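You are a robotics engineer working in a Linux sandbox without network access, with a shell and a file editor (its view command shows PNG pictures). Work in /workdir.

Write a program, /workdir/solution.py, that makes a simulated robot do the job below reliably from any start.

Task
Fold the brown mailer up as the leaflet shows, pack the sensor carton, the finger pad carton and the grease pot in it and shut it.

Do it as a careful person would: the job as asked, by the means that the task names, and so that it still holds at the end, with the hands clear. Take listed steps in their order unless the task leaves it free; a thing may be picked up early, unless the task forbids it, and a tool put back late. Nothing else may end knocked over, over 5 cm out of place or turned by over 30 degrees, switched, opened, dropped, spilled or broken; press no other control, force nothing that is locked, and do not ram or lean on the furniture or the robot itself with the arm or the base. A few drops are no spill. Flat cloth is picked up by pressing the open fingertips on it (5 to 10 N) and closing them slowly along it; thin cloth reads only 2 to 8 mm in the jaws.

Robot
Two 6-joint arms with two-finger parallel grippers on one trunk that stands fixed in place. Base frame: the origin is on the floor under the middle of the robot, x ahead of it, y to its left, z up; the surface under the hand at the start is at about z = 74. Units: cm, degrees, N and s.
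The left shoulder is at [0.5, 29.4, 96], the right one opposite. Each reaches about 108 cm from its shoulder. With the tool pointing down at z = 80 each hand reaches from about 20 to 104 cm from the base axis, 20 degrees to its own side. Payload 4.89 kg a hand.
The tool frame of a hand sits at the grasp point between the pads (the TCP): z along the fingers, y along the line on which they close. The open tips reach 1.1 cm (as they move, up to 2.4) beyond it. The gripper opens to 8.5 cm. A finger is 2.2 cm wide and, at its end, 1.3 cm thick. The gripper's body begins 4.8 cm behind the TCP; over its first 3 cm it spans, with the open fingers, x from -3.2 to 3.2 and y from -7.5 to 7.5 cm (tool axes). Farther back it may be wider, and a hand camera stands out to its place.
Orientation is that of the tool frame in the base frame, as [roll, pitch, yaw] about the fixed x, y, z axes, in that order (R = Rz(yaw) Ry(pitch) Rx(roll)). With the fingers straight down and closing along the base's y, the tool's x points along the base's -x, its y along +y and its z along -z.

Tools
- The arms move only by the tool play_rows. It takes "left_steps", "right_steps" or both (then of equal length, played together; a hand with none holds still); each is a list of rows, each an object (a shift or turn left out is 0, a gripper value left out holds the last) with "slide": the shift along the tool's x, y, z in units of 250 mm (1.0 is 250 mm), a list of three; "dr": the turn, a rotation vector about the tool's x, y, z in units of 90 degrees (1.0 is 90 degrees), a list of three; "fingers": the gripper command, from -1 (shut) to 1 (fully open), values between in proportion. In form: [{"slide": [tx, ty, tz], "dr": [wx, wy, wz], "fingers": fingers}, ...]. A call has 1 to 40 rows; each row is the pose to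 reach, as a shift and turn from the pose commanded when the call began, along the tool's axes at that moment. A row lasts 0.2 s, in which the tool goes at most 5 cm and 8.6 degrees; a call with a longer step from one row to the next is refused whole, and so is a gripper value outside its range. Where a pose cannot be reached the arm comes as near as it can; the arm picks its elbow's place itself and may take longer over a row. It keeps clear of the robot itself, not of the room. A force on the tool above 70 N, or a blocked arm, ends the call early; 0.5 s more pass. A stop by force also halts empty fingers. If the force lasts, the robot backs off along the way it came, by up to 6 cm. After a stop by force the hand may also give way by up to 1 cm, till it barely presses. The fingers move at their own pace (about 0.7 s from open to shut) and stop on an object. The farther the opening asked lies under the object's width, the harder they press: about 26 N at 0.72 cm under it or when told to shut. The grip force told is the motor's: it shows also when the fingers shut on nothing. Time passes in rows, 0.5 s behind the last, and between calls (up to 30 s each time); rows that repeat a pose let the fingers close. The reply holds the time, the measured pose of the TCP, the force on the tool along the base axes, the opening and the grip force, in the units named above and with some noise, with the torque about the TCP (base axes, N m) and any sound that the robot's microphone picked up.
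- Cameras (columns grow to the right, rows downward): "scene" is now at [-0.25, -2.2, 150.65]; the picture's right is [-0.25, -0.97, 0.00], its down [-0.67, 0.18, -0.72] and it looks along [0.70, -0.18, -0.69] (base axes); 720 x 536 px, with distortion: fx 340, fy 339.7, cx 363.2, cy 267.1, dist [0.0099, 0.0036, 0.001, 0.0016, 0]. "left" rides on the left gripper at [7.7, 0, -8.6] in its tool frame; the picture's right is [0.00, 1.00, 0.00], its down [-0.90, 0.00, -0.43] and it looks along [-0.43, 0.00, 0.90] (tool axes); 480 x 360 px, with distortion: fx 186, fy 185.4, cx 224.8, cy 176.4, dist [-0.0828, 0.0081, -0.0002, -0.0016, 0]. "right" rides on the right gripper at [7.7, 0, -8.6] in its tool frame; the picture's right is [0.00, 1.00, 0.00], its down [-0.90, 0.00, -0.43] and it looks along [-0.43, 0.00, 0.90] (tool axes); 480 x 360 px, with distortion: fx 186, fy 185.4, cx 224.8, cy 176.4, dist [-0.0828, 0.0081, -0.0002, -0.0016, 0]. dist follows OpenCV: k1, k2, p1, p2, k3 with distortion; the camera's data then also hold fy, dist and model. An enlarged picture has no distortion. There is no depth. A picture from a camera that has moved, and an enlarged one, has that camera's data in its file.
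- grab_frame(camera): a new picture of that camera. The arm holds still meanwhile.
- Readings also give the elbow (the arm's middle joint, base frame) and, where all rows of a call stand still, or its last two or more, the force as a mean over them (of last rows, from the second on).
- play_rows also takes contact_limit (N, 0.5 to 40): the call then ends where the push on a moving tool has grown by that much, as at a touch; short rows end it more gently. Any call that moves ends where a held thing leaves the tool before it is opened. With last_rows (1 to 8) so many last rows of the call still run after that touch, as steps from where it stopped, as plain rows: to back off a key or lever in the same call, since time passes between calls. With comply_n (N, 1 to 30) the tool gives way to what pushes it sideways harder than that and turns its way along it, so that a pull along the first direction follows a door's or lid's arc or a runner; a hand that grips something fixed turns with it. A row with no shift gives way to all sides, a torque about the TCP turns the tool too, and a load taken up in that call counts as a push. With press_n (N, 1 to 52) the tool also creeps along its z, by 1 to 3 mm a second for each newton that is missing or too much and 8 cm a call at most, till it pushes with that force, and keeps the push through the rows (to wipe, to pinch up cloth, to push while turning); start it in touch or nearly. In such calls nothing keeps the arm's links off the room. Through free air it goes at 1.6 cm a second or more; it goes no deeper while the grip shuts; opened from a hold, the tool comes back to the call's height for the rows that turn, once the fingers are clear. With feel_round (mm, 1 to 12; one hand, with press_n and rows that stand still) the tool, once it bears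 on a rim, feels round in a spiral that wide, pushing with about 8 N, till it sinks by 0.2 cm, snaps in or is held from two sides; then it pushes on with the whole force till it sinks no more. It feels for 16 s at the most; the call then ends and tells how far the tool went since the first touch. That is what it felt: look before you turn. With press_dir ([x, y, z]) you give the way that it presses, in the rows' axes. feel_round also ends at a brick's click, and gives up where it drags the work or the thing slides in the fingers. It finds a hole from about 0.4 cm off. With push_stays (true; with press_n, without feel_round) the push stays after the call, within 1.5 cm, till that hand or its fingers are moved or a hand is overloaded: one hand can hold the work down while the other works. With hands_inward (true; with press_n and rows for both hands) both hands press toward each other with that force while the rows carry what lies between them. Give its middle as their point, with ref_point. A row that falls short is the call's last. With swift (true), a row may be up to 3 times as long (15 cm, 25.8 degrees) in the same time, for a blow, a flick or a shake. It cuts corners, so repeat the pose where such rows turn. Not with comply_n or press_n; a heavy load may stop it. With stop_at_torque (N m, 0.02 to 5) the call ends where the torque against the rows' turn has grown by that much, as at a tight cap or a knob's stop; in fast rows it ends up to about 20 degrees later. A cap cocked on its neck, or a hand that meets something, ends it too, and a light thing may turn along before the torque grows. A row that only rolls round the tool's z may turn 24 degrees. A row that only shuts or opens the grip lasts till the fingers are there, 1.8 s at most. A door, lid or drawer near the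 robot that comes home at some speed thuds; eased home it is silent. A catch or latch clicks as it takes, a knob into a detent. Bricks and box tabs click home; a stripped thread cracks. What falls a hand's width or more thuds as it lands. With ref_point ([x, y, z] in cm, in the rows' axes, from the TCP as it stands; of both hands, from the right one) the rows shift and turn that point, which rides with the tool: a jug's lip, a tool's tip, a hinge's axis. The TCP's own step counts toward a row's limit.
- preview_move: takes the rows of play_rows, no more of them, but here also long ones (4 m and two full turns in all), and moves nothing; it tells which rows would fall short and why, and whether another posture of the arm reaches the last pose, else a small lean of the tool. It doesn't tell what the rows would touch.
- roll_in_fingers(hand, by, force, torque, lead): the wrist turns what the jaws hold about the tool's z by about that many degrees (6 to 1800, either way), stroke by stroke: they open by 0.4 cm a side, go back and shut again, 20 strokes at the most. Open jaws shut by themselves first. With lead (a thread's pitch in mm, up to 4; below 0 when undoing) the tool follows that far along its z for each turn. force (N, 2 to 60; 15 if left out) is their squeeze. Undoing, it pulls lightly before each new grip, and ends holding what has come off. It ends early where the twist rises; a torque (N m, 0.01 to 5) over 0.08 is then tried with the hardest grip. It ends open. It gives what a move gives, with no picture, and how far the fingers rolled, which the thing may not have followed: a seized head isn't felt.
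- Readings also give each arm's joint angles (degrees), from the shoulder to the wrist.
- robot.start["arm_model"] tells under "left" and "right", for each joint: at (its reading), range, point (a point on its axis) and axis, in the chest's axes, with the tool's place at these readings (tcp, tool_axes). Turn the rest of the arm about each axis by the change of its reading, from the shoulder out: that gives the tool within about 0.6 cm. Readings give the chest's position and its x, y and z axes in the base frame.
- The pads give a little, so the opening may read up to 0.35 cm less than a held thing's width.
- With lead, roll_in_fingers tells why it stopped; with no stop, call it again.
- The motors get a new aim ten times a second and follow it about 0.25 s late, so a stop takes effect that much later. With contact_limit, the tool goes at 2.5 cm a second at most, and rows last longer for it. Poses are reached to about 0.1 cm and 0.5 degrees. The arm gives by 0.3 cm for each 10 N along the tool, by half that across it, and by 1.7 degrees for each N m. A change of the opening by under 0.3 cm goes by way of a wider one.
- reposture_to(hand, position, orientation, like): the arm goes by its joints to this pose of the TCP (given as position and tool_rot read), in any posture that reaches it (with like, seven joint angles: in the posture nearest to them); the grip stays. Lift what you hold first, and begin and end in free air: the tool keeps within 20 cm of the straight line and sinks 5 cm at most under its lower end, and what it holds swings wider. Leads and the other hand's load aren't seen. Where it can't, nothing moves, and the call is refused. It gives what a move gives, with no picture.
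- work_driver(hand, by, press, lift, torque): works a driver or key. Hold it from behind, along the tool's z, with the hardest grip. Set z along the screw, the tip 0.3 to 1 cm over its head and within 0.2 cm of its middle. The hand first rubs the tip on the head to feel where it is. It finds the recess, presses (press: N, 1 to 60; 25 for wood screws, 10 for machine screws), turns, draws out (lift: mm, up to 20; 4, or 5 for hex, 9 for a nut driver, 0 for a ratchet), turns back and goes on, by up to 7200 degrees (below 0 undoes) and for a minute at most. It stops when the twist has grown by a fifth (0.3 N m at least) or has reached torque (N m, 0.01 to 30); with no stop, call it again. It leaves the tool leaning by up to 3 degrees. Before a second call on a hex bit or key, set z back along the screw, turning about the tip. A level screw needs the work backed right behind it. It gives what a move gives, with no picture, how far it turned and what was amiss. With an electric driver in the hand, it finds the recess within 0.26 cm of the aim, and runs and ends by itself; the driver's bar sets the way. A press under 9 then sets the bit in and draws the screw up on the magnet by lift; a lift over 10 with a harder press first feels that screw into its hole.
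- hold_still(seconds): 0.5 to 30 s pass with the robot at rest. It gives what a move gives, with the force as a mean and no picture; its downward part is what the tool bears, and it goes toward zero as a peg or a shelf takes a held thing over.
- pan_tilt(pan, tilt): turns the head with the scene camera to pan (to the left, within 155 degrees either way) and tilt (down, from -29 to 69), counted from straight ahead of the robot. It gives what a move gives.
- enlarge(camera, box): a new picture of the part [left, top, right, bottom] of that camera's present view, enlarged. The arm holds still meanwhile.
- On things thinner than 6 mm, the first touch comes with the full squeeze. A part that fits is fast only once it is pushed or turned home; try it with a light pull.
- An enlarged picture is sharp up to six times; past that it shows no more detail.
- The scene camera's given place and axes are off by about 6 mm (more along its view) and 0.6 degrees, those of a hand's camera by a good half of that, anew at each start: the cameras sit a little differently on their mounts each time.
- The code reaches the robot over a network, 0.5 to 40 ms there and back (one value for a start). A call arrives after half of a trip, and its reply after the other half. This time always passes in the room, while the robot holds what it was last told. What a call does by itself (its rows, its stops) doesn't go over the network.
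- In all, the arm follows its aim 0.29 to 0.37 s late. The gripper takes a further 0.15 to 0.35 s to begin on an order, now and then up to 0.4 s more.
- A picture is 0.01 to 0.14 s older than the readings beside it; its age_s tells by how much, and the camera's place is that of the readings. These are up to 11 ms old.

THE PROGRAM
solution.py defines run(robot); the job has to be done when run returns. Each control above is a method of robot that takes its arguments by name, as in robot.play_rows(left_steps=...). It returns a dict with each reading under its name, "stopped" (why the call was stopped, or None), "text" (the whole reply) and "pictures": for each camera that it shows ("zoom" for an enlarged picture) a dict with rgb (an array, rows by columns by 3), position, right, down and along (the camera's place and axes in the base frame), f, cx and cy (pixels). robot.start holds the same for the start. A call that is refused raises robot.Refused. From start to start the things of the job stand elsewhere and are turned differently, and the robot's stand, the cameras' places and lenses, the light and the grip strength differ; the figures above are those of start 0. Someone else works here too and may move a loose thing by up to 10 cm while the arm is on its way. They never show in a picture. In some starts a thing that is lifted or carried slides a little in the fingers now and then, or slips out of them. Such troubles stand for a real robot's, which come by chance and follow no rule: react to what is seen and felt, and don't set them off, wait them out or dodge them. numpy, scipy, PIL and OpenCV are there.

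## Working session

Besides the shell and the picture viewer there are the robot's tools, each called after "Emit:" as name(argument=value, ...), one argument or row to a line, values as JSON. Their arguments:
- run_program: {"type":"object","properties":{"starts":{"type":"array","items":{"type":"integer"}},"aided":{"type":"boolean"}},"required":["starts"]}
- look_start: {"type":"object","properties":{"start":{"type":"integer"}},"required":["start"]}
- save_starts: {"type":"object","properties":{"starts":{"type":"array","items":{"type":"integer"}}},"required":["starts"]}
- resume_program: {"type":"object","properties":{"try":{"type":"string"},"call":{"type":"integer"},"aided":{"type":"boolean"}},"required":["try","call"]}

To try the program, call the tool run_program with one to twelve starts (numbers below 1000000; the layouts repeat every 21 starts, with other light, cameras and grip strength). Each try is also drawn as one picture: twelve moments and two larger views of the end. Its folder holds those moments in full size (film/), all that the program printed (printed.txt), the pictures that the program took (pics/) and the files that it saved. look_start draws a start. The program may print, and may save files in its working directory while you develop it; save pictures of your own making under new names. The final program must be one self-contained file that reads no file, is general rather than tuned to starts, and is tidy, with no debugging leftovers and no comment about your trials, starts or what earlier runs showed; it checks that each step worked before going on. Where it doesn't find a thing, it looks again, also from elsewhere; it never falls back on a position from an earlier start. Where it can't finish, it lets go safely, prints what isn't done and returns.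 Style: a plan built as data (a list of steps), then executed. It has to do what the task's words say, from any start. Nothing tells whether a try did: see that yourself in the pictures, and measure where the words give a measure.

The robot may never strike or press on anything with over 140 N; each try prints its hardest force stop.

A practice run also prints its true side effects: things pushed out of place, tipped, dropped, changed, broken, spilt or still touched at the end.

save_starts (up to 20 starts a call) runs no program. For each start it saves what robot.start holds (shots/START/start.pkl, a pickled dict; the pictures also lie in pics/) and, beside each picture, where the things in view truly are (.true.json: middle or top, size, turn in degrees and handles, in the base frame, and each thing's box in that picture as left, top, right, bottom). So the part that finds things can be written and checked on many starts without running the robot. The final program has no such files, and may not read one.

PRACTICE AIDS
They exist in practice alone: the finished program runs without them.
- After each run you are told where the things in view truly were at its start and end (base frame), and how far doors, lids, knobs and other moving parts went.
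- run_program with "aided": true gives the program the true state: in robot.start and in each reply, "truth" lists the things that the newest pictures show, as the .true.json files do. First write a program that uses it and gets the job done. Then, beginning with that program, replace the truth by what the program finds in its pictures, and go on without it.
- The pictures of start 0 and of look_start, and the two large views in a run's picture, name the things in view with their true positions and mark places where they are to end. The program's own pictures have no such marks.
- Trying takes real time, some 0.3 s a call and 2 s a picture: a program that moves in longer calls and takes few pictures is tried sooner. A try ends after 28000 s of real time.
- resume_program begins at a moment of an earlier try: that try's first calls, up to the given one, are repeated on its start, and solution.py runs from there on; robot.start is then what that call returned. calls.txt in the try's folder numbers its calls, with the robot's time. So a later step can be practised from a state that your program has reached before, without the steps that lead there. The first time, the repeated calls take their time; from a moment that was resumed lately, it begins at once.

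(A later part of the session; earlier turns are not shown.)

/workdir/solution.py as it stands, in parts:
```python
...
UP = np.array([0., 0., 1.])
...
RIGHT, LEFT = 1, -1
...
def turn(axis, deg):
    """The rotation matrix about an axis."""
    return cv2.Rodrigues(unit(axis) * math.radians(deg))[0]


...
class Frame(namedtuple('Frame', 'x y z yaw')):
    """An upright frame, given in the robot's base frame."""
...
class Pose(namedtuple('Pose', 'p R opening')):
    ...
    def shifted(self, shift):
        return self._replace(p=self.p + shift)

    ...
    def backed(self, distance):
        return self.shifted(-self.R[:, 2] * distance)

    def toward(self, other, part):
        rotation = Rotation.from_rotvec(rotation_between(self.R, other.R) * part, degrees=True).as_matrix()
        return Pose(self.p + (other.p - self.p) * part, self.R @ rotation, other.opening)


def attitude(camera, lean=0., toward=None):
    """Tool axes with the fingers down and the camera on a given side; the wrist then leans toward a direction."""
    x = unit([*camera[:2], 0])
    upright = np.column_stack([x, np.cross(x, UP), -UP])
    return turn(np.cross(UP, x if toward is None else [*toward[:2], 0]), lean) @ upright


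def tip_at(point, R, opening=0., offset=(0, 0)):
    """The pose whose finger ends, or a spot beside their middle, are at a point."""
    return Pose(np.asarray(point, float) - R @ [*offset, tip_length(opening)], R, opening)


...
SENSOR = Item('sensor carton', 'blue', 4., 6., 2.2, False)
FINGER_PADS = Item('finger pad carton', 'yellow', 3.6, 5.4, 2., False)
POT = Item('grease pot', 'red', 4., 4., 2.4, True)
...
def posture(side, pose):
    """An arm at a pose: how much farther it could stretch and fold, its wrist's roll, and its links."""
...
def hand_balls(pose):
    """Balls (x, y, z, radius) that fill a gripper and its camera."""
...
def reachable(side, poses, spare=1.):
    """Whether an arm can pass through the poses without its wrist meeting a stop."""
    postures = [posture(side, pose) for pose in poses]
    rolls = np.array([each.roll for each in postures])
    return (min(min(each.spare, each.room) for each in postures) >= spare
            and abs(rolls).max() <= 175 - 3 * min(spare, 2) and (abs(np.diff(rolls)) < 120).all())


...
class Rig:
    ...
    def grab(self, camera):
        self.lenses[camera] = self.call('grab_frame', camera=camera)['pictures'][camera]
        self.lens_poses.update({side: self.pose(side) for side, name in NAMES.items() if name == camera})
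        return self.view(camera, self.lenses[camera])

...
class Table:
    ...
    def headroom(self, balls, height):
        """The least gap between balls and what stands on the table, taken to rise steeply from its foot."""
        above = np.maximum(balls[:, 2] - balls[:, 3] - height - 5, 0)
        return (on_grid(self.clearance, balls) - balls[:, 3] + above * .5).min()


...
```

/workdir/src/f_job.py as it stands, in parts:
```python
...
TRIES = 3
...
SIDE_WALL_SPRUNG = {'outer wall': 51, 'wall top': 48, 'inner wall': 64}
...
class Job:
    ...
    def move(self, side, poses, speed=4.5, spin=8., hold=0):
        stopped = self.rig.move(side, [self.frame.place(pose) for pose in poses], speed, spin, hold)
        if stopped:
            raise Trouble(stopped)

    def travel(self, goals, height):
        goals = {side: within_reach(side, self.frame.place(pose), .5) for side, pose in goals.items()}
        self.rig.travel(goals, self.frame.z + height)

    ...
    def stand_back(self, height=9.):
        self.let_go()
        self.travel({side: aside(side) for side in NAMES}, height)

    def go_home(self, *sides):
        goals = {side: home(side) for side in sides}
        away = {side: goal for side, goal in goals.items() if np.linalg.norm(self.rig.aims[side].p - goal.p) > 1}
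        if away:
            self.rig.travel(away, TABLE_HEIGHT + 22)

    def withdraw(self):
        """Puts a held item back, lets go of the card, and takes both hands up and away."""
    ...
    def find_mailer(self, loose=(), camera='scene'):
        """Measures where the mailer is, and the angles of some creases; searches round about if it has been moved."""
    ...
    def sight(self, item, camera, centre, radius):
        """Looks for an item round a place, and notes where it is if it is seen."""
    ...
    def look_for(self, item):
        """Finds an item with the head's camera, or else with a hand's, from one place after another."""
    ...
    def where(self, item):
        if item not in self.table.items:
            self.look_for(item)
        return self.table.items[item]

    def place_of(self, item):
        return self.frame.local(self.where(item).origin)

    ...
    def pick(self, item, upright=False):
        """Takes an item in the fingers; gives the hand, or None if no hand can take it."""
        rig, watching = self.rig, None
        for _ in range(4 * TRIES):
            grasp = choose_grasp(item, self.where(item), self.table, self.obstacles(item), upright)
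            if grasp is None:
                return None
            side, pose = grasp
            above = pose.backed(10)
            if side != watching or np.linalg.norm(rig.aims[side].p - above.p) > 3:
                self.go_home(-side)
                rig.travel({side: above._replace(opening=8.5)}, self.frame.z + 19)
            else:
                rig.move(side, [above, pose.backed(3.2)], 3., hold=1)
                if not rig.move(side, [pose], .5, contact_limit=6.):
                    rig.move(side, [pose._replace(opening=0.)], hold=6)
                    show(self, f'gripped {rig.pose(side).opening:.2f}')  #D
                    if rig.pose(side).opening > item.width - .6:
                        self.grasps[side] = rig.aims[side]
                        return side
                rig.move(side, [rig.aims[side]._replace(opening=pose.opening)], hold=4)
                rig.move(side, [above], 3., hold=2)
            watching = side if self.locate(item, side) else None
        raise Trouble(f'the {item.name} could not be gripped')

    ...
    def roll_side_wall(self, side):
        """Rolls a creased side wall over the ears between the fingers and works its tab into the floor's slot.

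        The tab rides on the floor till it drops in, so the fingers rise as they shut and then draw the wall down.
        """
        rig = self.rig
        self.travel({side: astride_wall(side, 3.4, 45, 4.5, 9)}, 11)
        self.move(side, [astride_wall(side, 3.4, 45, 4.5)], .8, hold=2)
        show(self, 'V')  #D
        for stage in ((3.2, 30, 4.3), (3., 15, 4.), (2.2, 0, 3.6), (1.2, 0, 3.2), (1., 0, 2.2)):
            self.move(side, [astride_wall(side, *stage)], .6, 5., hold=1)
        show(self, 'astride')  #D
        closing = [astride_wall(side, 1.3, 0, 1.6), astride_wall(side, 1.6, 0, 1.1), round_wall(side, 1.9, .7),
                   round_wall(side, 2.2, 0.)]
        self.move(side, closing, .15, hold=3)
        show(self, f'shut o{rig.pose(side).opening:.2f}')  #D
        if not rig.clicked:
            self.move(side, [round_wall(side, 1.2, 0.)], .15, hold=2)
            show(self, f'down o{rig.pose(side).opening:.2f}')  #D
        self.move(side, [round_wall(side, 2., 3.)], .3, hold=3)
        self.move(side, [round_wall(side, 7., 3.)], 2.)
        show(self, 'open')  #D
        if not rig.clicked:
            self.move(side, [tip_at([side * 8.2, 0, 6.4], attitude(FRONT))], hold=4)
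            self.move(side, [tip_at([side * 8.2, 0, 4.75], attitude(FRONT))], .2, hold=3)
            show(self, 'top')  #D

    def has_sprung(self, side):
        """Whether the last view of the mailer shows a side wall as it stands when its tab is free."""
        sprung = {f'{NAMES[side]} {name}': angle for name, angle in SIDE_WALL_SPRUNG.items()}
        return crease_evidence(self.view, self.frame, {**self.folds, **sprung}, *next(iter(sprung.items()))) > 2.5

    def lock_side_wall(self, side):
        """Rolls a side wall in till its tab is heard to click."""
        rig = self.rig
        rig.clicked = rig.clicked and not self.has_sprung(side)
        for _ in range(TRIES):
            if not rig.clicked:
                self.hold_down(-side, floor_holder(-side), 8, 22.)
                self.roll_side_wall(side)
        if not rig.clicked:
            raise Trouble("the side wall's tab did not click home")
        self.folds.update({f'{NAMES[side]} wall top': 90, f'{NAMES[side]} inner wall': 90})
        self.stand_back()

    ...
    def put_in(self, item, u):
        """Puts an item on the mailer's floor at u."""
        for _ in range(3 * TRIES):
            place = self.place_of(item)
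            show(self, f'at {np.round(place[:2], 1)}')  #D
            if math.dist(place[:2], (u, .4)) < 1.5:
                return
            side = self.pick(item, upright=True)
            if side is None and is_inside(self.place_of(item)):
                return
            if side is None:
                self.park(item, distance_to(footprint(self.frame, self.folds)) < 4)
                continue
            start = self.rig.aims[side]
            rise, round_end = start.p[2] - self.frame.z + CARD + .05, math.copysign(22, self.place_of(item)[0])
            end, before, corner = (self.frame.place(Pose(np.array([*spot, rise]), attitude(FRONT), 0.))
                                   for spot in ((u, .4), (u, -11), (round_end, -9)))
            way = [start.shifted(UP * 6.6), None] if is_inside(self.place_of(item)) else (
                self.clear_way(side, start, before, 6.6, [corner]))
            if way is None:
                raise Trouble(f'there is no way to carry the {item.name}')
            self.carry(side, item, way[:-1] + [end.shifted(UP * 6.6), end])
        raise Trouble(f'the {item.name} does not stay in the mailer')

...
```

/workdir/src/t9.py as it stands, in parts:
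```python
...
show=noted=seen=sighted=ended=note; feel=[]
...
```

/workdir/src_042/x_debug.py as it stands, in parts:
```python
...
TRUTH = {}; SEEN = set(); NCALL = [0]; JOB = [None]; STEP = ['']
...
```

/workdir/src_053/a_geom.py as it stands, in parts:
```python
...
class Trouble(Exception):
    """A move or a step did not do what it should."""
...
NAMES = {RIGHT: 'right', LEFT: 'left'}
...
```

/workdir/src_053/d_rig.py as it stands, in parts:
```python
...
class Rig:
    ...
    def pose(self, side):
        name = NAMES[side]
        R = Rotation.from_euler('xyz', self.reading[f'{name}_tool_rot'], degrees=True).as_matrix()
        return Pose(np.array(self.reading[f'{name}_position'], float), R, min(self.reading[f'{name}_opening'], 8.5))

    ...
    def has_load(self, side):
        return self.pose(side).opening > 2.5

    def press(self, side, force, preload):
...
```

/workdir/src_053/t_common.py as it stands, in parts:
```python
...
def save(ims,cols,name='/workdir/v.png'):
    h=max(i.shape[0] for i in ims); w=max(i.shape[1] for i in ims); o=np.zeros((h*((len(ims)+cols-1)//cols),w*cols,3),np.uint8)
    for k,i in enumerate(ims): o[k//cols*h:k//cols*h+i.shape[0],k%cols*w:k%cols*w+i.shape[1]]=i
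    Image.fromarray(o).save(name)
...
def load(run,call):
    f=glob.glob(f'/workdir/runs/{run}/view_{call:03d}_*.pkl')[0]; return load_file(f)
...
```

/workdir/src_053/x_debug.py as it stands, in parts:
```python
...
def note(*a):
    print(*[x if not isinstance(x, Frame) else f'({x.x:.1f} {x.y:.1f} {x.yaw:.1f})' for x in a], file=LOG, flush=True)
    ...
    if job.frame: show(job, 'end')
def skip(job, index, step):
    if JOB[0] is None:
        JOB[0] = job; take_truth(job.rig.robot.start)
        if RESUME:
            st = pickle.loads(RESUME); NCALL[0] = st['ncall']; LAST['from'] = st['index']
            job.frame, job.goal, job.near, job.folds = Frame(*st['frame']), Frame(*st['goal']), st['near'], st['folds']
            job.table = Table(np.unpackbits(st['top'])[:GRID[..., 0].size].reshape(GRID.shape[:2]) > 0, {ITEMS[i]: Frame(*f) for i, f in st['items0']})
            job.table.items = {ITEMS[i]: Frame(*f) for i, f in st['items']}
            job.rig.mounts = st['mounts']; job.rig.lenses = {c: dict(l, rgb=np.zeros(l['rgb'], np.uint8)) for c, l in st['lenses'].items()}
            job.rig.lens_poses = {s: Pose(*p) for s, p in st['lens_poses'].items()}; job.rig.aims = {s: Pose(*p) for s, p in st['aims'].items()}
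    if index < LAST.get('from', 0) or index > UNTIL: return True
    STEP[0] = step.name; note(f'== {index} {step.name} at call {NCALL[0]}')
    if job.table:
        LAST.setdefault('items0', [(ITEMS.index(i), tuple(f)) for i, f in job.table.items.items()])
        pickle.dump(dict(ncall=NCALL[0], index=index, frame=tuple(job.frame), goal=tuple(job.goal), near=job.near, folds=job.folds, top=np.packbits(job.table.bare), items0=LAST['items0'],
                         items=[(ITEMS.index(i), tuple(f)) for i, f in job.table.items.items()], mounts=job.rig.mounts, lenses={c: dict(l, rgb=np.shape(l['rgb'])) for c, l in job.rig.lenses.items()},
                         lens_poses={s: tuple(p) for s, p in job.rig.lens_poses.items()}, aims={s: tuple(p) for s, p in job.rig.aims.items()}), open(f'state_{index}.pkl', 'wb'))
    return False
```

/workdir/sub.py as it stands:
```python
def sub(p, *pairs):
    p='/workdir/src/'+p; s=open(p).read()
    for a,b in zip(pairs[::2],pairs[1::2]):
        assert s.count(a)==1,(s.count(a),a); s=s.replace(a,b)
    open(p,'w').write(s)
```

```bash
cd /workdir; ./sec 055_start228 15 16 140 | cut -c1-2500; ls runs/055_start228 | grep view | tail -80 | tr '\n' ' '
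```

```text
343 at [24.3 15.2] lF[0 0 -0]|#346 sight g right 0.95 (73.7 -47.1 -4.8) e[0.01 0.03 0]|349 gripped 4.01|#350 JUMP grease pot [73.7, -47.0, 75.2] [62.8, -31.5, 76.0] [ 47. 50. 104.] [ 57. -22. 84.]|#350 stop: row 13 (right hand): the held thing left the tool; the commanded|SLIP grease pot|#353 sight g right 0.66 (63.7 -32.7 8.2) e[0.89 -1.20 0]|#355 sight g scene 0.91 (63.4 -31.8 19.3) e[0.58 -0.32 0]|355 at [11.7 1.5]|#357 sight g right 0.91 (63.2 -31.0 23.9) e[0.40 0.49 0]|360 gripped 2.39|#363 sight g right 0.82 (63.2 -30.6 1.5) e[0.22 0.95 0]|366 gripped 2.41|#369 sight g right 0.87 (63.0 -30.8 0.0) e[0.30 0.70 0]|372 gripped 2.40|#375 sight g right 0.87 (63.0 -30.8 0.0) e[0.40 0.60 0]|378 gripped 2.39|#381 sight g right 0.82 (62.9 -30.4 0.6) e[0.31 0.95 0]|384 gripped 2.42|#387 sight g right 0.83 (62.6 -30.5 -1.7) e[0.24 0.85 0]|390 gripped 2.41|#393 sight g right 0.86 (62.5 -30.8 0.0) e[0.30 0.40 0]|396 gripped 2.43|#399 sight g right 0.86 (62.5 -30.8 0.0) e[0.40 0.40 0]|402 gripped 2.44|#405 sight g right 0.86 (62.5 -30.6 0.0) e[0.30 0.60 0]|408 gripped 2.41|#411 sight g right 0.88 (62.5 -30.8 0.0) e[0.40 0.40 0]|414 gripped 2.40|#417 sight g right 0.86 (62.6 -30.6 -3.2) e[0.47 0.61 0]|420 gripped 2.40|#423 sight g right 0.82 (62.4 -30.6 11.6) e[0.21 0.67 0]|TROUBLE the grease pot could not be gripped ['pack:1751', 'put_in:1770', 'park:1436', 'pick:1398']|423 failed|427 found 0.79 e[-0.00 0.16 0.0]|428 found 0.81 e[-0.01 0.16 0.0]|429 at [11. 0.4]|#432 sight g right 0.86 (62.7 -30.5 11.2) e[0.46 0.81 0]|435 gripped 2.41 e[-0.19 0.24 -1.0]|#438 sight g right 0.85 (62.6 -30.7 1.3) e[0.49 0.61 0]|441 gripped 2.40|#444 sight g right 0.83 (62.5 -30.3 -1.3) e[0.27 0.95 0]|447 gripped 2.38|#450 sight g right 0.82 (62.3 -30.3 9.8) e[0.33 0.95 0]|453 gripped 2.40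 e[-0.46 0.33 -1.9]|#456 sight g right 0.85 (62.1 -30.4 -3.3) e[0.44 0.66 0]|459 gripped 2.44|#462 sight g right 0.83 (62.2 -31.0 -3.0) e[0.46 0.23 0]|465 gripped 2.40|#468 sight g right 0.80 (62.2 -30.7 5.3) e[0.31 0.64 0]|471 gripped 2.41|#474 sight g right 0.84 (62.3 -30.2 2.5) e[0.46 0.79 0]|477 gripped 2.45|#480 sight g right 0.86 (62.0 -30.8 0.0) e[0.20 0.50 0]|483 gripped 2.37|#486 sight g right 0.81 (61.9 -30.6 11.0) e[0.30 0.73 0]|489 gripped 2.46|#492 sight g right 0.82 (61.8 -30.6 -2.2) e[0.39 0.57 0]|495 gripped 2.39|#498 sight g right 0.85 (61.8 -31.0 -15.3) e[0.44 0.29 0]|TROUBLE the grease pot could not be gripped ['pack:1751', 'put_in:1770', 'park:1436', 'pick:1398']|498 failed|502 fou
view_127_scene.pkl view_132_left.pkl view_144_scene.pkl view_149_right.pkl view_161_scene.pkl view_166_right.pkl view_205_right.pkl view_223_scene.pkl view_228_left.pkl view_269_left.pkl view_286_scene.pkl view_289_left.pkl view_297_left.pkl view_299_scene.pkl view_301_right.pkl view_306_left.pkl view_313_right.pkl view_318_left.pkl view_326_left.pkl view_328_scene.pkl view_330_right.pkl view_334_left.pkl view_341_right.pkl view_346_right.pkl view_353_right.pkl view_355_scene.pkl view_357_right.pkl view_363_right.pkl view_369_right.pkl view_375_right.pkl view_381_right.pkl view_387_right.pkl view_393_right.pkl view_399_right.pkl view_405_right.pkl view_411_right.pkl view_417_right.pkl view_423_right.pkl view_427_scene.pkl view_428_scene.pkl view_432_right.pkl view_438_right.pkl view_444_right.pkl view_450_right.pkl view_456_right.pkl view_462_right.pkl view_468_right.pkl view_474_right.pkl view_480_right.pkl view_486_right.pkl view_492_right.pkl view_498_right.pkl view_502_scene.pkl view_503_scene.pkl view_507_right.pkl view_513_right.pkl view_519_right.pkl view_525_right.pkl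 view_531_right.pkl view_537_right.pkl view_543_right.pkl view_549_right.pkl view_555_right.pkl view_561_right.pkl view_567_right.pkl view_573_right.pkl view_577_scene.pkl view_578_scene.pkl view_582_right.pkl view_588_right.pkl view_594_right.pkl view_600_right.pkl view_606_right.pkl view_612_right.pkl view_618_right.pkl view_624_right.pkl view_630_right.pkl view_636_right.pkl view_642_right.pkl view_648_right.pkl 
```

```bash
cd /workdir; cat > src/t31.py <<'EOF'
ims=[]
for c in (346,353,355,357,369,411):
    v=load('055_start228',c); ims.append(cv2.resize(v.lens['rgb'],(480,360)))
    print(c,v.d['truth']['grease pot'])
save(ims,3)
EOF
./ot t31.py
```

```text
346 {'name': 'grease pot', 'centre': [73.7, -47.1, 75.2], 'size': [4.0, 4.0, 2.4], 'yaw': -62.0, 'tilt': 0, 'foot_top_z': [74.0, 76.4]}
353 {'name': 'grease pot', 'centre': [62.8, -31.5, 76.0], 'size': [4.0, 4.0, 2.4], 'yaw': -95.0, 'tilt': 86, 'foot_top_z': [73.1, 78.8]}
355 {'name': 'grease pot', 'centre': [62.8, -31.5, 76.0], 'size': [4.0, 4.0, 2.4], 'yaw': -95.0, 'tilt': 86, 'foot_top_z': [73.1, 78.8]}
357 {'name': 'grease pot', 'centre': [62.8, -31.5, 76.0], 'size': [4.0, 4.0, 2.4], 'yaw': -95.0, 'tilt': 86, 'foot_top_z': [73.1, 78.8]}
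369 {'name': 'grease pot', 'centre': [62.7, -31.5, 75.9], 'size': [4.0, 4.0, 2.4], 'yaw': -106.0, 'tilt': 86, 'foot_top_z': [73.1, 78.8]}
411 {'name': 'grease pot', 'centre': [62.1, -31.2, 75.9], 'size': [4.0, 4.0, 2.4], 'yaw': -108.0, 'tilt': 86, 'foot_top_z': [73.1, 78.8]}
```

View /workdir/v.png

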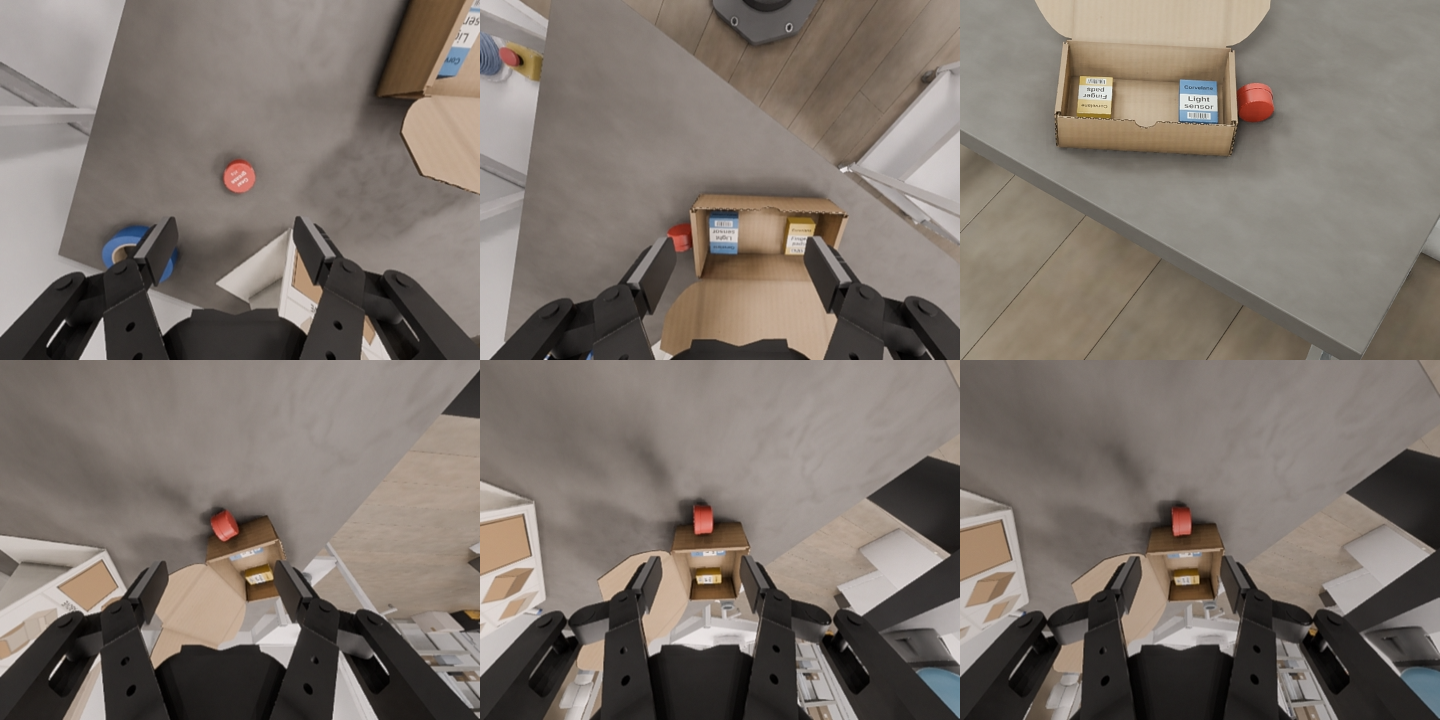

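```bash
cd /workdir; cp -r src src_055; python3 - <<'EOF'
from sub import sub
sub('f_job.py', '''        """Takes an item in the fingers; gives the hand, or None if no hand can take it."""
''', '''        """Takes an item in the fingers, even one that lies on its side; gives the hand, or None if none reaches it."""
''', '''                    show(self, f'gripped {rig.pose(side).opening:.2f}')  #D
                    if rig.pose(side).opening > item.width - .6:
''', '''                    grip = rig.pose(side).opening
                    show(self, f'gripped {grip:.2f}')  #D
                    if grip > item.width - .6 or abs(grip - item.height) < .4:
''', '''        """Rolls a side wall in till its tab is heard to click."""
''', '''        """Rolls a side wall in till its tab clicks; a tab that has eased home unheard is left to the check by sight."""
''', '''        if not rig.clicked:
            raise Trouble("the side wall's tab did not click home")
        self.folds.update({f'{NAMES[side]} wall top': 90, f'{NAMES[side]} inner wall': 90})
''', '''        self.folds.update({f'{NAMES[side]} wall top': 90, f'{NAMES[side]} inner wall': 90})
''', '''        for _ in range(3 * TRIES):
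            place = self.place_of(item)
            show(self, f'at {np.round(place[:2], 1)}')  #D
            if math.dist(place[:2], (u, .4)) < 1.5:
''', '''        for tolerance in (1.5, 1.5, 1.5, 2., 2.5, 3., 3.5, 4., 4.):
            place = self.place_of(item)
            show(self, f'at {np.round(place[:2], 1)}')  #D
            if math.dist(place[:2], (u, .4)) < tolerance:
''')
sub('d_rig.py', '''        return self.pose(side).opening > 2.5
''', '''        return self.pose(side).opening > 1.4
''')
EOF
cat sub.py; grep -n "attempt" src/*.py | head
```

```text
def sub(p, *pairs):
    p='/workdir/src/'+p; s=open(p).read()
    for a,b in zip(pairs[::2],pairs[1::2]):
        assert s.count(a)==1,(s.count(a),a); s=s.replace(a,b)
    open(p,'w').write(s)
src/f_job.py:31:        self.near, self.folds, self.attempt = RIGHT, {}, 0
src/g_run.py:33:    for job.attempt in range(TRIES + 1):
src/g_run.py:35:            if job.attempt:
```

```bash
cd /workdir; python3 - <<'EOF'
from sub import sub
sub('f_job.py', '''        """Rolls a side wall in till its tab clicks; a tab that has eased home unheard is left to the check by sight."""
''', '''        """Rolls a side wall in till its tab clicks. A tab may also ease home unheard; then the wall stays upright."""
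''', '''        self.folds.update({f'{NAMES[side]} wall top': 90, f'{NAMES[side]} inner wall': 90})
        self.stand_back()
''', '''        self.folds.update({f'{NAMES[side]} {name}': 90 for name in SIDE_WALL_SPRUNG})
        self.stand_back()
        if not rig.clicked:
            self.find_mailer()
            if self.has_sprung(side):
                raise Trouble("the side wall's tab does not hold")
''', '''        self.near, self.folds, self.attempt = RIGHT, {}, 0
        self.grasps = {}
''', '''        self.near, self.folds, self.grasps = RIGHT, {}, {}
''')
sub('g_run.py', '''    for job.attempt in range(TRIES + 1):
        try:
            if job.attempt:
''', '''    for attempt in range(TRIES + 1):
        try:
            if attempt:
''')
sub('x_debug.py', '''    STEP[0] = step.name; note(''', '''    if TOPPLE and index == 3: topple_some(job)
    STEP[0] = step.name; note(''', '''def skip(job, index, step):
''', '''def topple_some(job):
    rig = job.rig; k = int(abs(rig.robot.start['left_position'][0]) * 100) % 2
    for item in (POT, (SENSOR, FINGER_PADS)[k]):
        try:
            job.where(item); t = TRUTH[item.name]; f = Frame(*t['centre'][:2], 74., t['yaw']); best = None
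            for side, turned, sign in itertools.product(NAMES, range(0, 360, 20) if item.round else (90, 270), (1, -1)):
                cam = f.axes @ turn(UP, turned)[:, 1]; R0 = attitude(cam, -40 * sign, cam); R1 = attitude(cam, 50 * sign, cam)
                c0 = f.origin + UP * item.height / 2; c1 = f.origin + UP * (item.width / 2 + .1)
                a = tip_at(c0 - R0[:, 2] * .1 + UP * .1, R0, item.length); b = tip_at(c1 - R1[:, 2] * .1 + R1 @ R0.T @ UP * .1, R1, item.length)
                ps = [a.backed(10), a, a.shifted(UP * 4), a.toward(b, .5).shifted(UP * 4), b.shifted(UP * 3), b, b.backed(10)]
                if reachable(side, ps, 1.5):
                    sc = min(min(job.table.headroom(hand_balls(p._replace(opening=8.)), 74.), 2) for p in ps) + .01 * min(posture(side, p).spare for p in ps) + .5 * (sign > 0)
                    if all((hand_balls(p)[:, 2] - hand_balls(p)[:, 3])[hand_balls(p)[:, 3] > 1.5].min() > 74.2 for p in ps) and (best is None or sc > best[0]): best = (sc, side, ps)
            if best is None or best[0] < -.5: note('cannot topple', item.name, best and best[0]); continue
            _, side, ps = best; job.go_home(-side); rig.travel({side: ps[0]._replace(opening=8.5)}, 96); rig.grab(NAMES[side])
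            t2 = TRUTH[item.name]
            if math.dist(t2['centre'], t['centre']) > .5: note('moved before toppling'); job.go_home(side); job.look_for(item); continue
            if not rig.move(side, [ps[1]._replace(opening=8.2)], 1., contact_limit=8.):
                rig.move(side, [ps[1]._replace(opening=0.)], hold=6); rig.move(side, [p._replace(opening=0.) for p in ps[2:5]], 1.5); rig.move(side, [ps[5]._replace(opening=0.)], .4, contact_limit=4.)
            rig.move(side, [rig.aims[side]._replace(opening=8.2)], hold=5); rig.move(side, [rig.aims[side].backed(10)], 2.); rig.grab(NAMES[side]); note('TOPPLED', TRUTH[item.name]); job.go_home(side)
        except Trouble as e: note('topple trouble', e); job.withdraw()
def skip(job, index, step):
''')
s=open('/workdir/build').read()
s=s.replace('''UNTIL = {a.get('until',99)}\\n"''','''UNTIL = {a.get('until',99)}\\nTOPPLE = {'topple' in a}\\n"''')
open('/workdir/build','w').write(s)
EOF
./build topple; tail -3 solution.py
```

```text
2110 lines
RESUME = None
UNTIL = 99
TOPPLE = True
```

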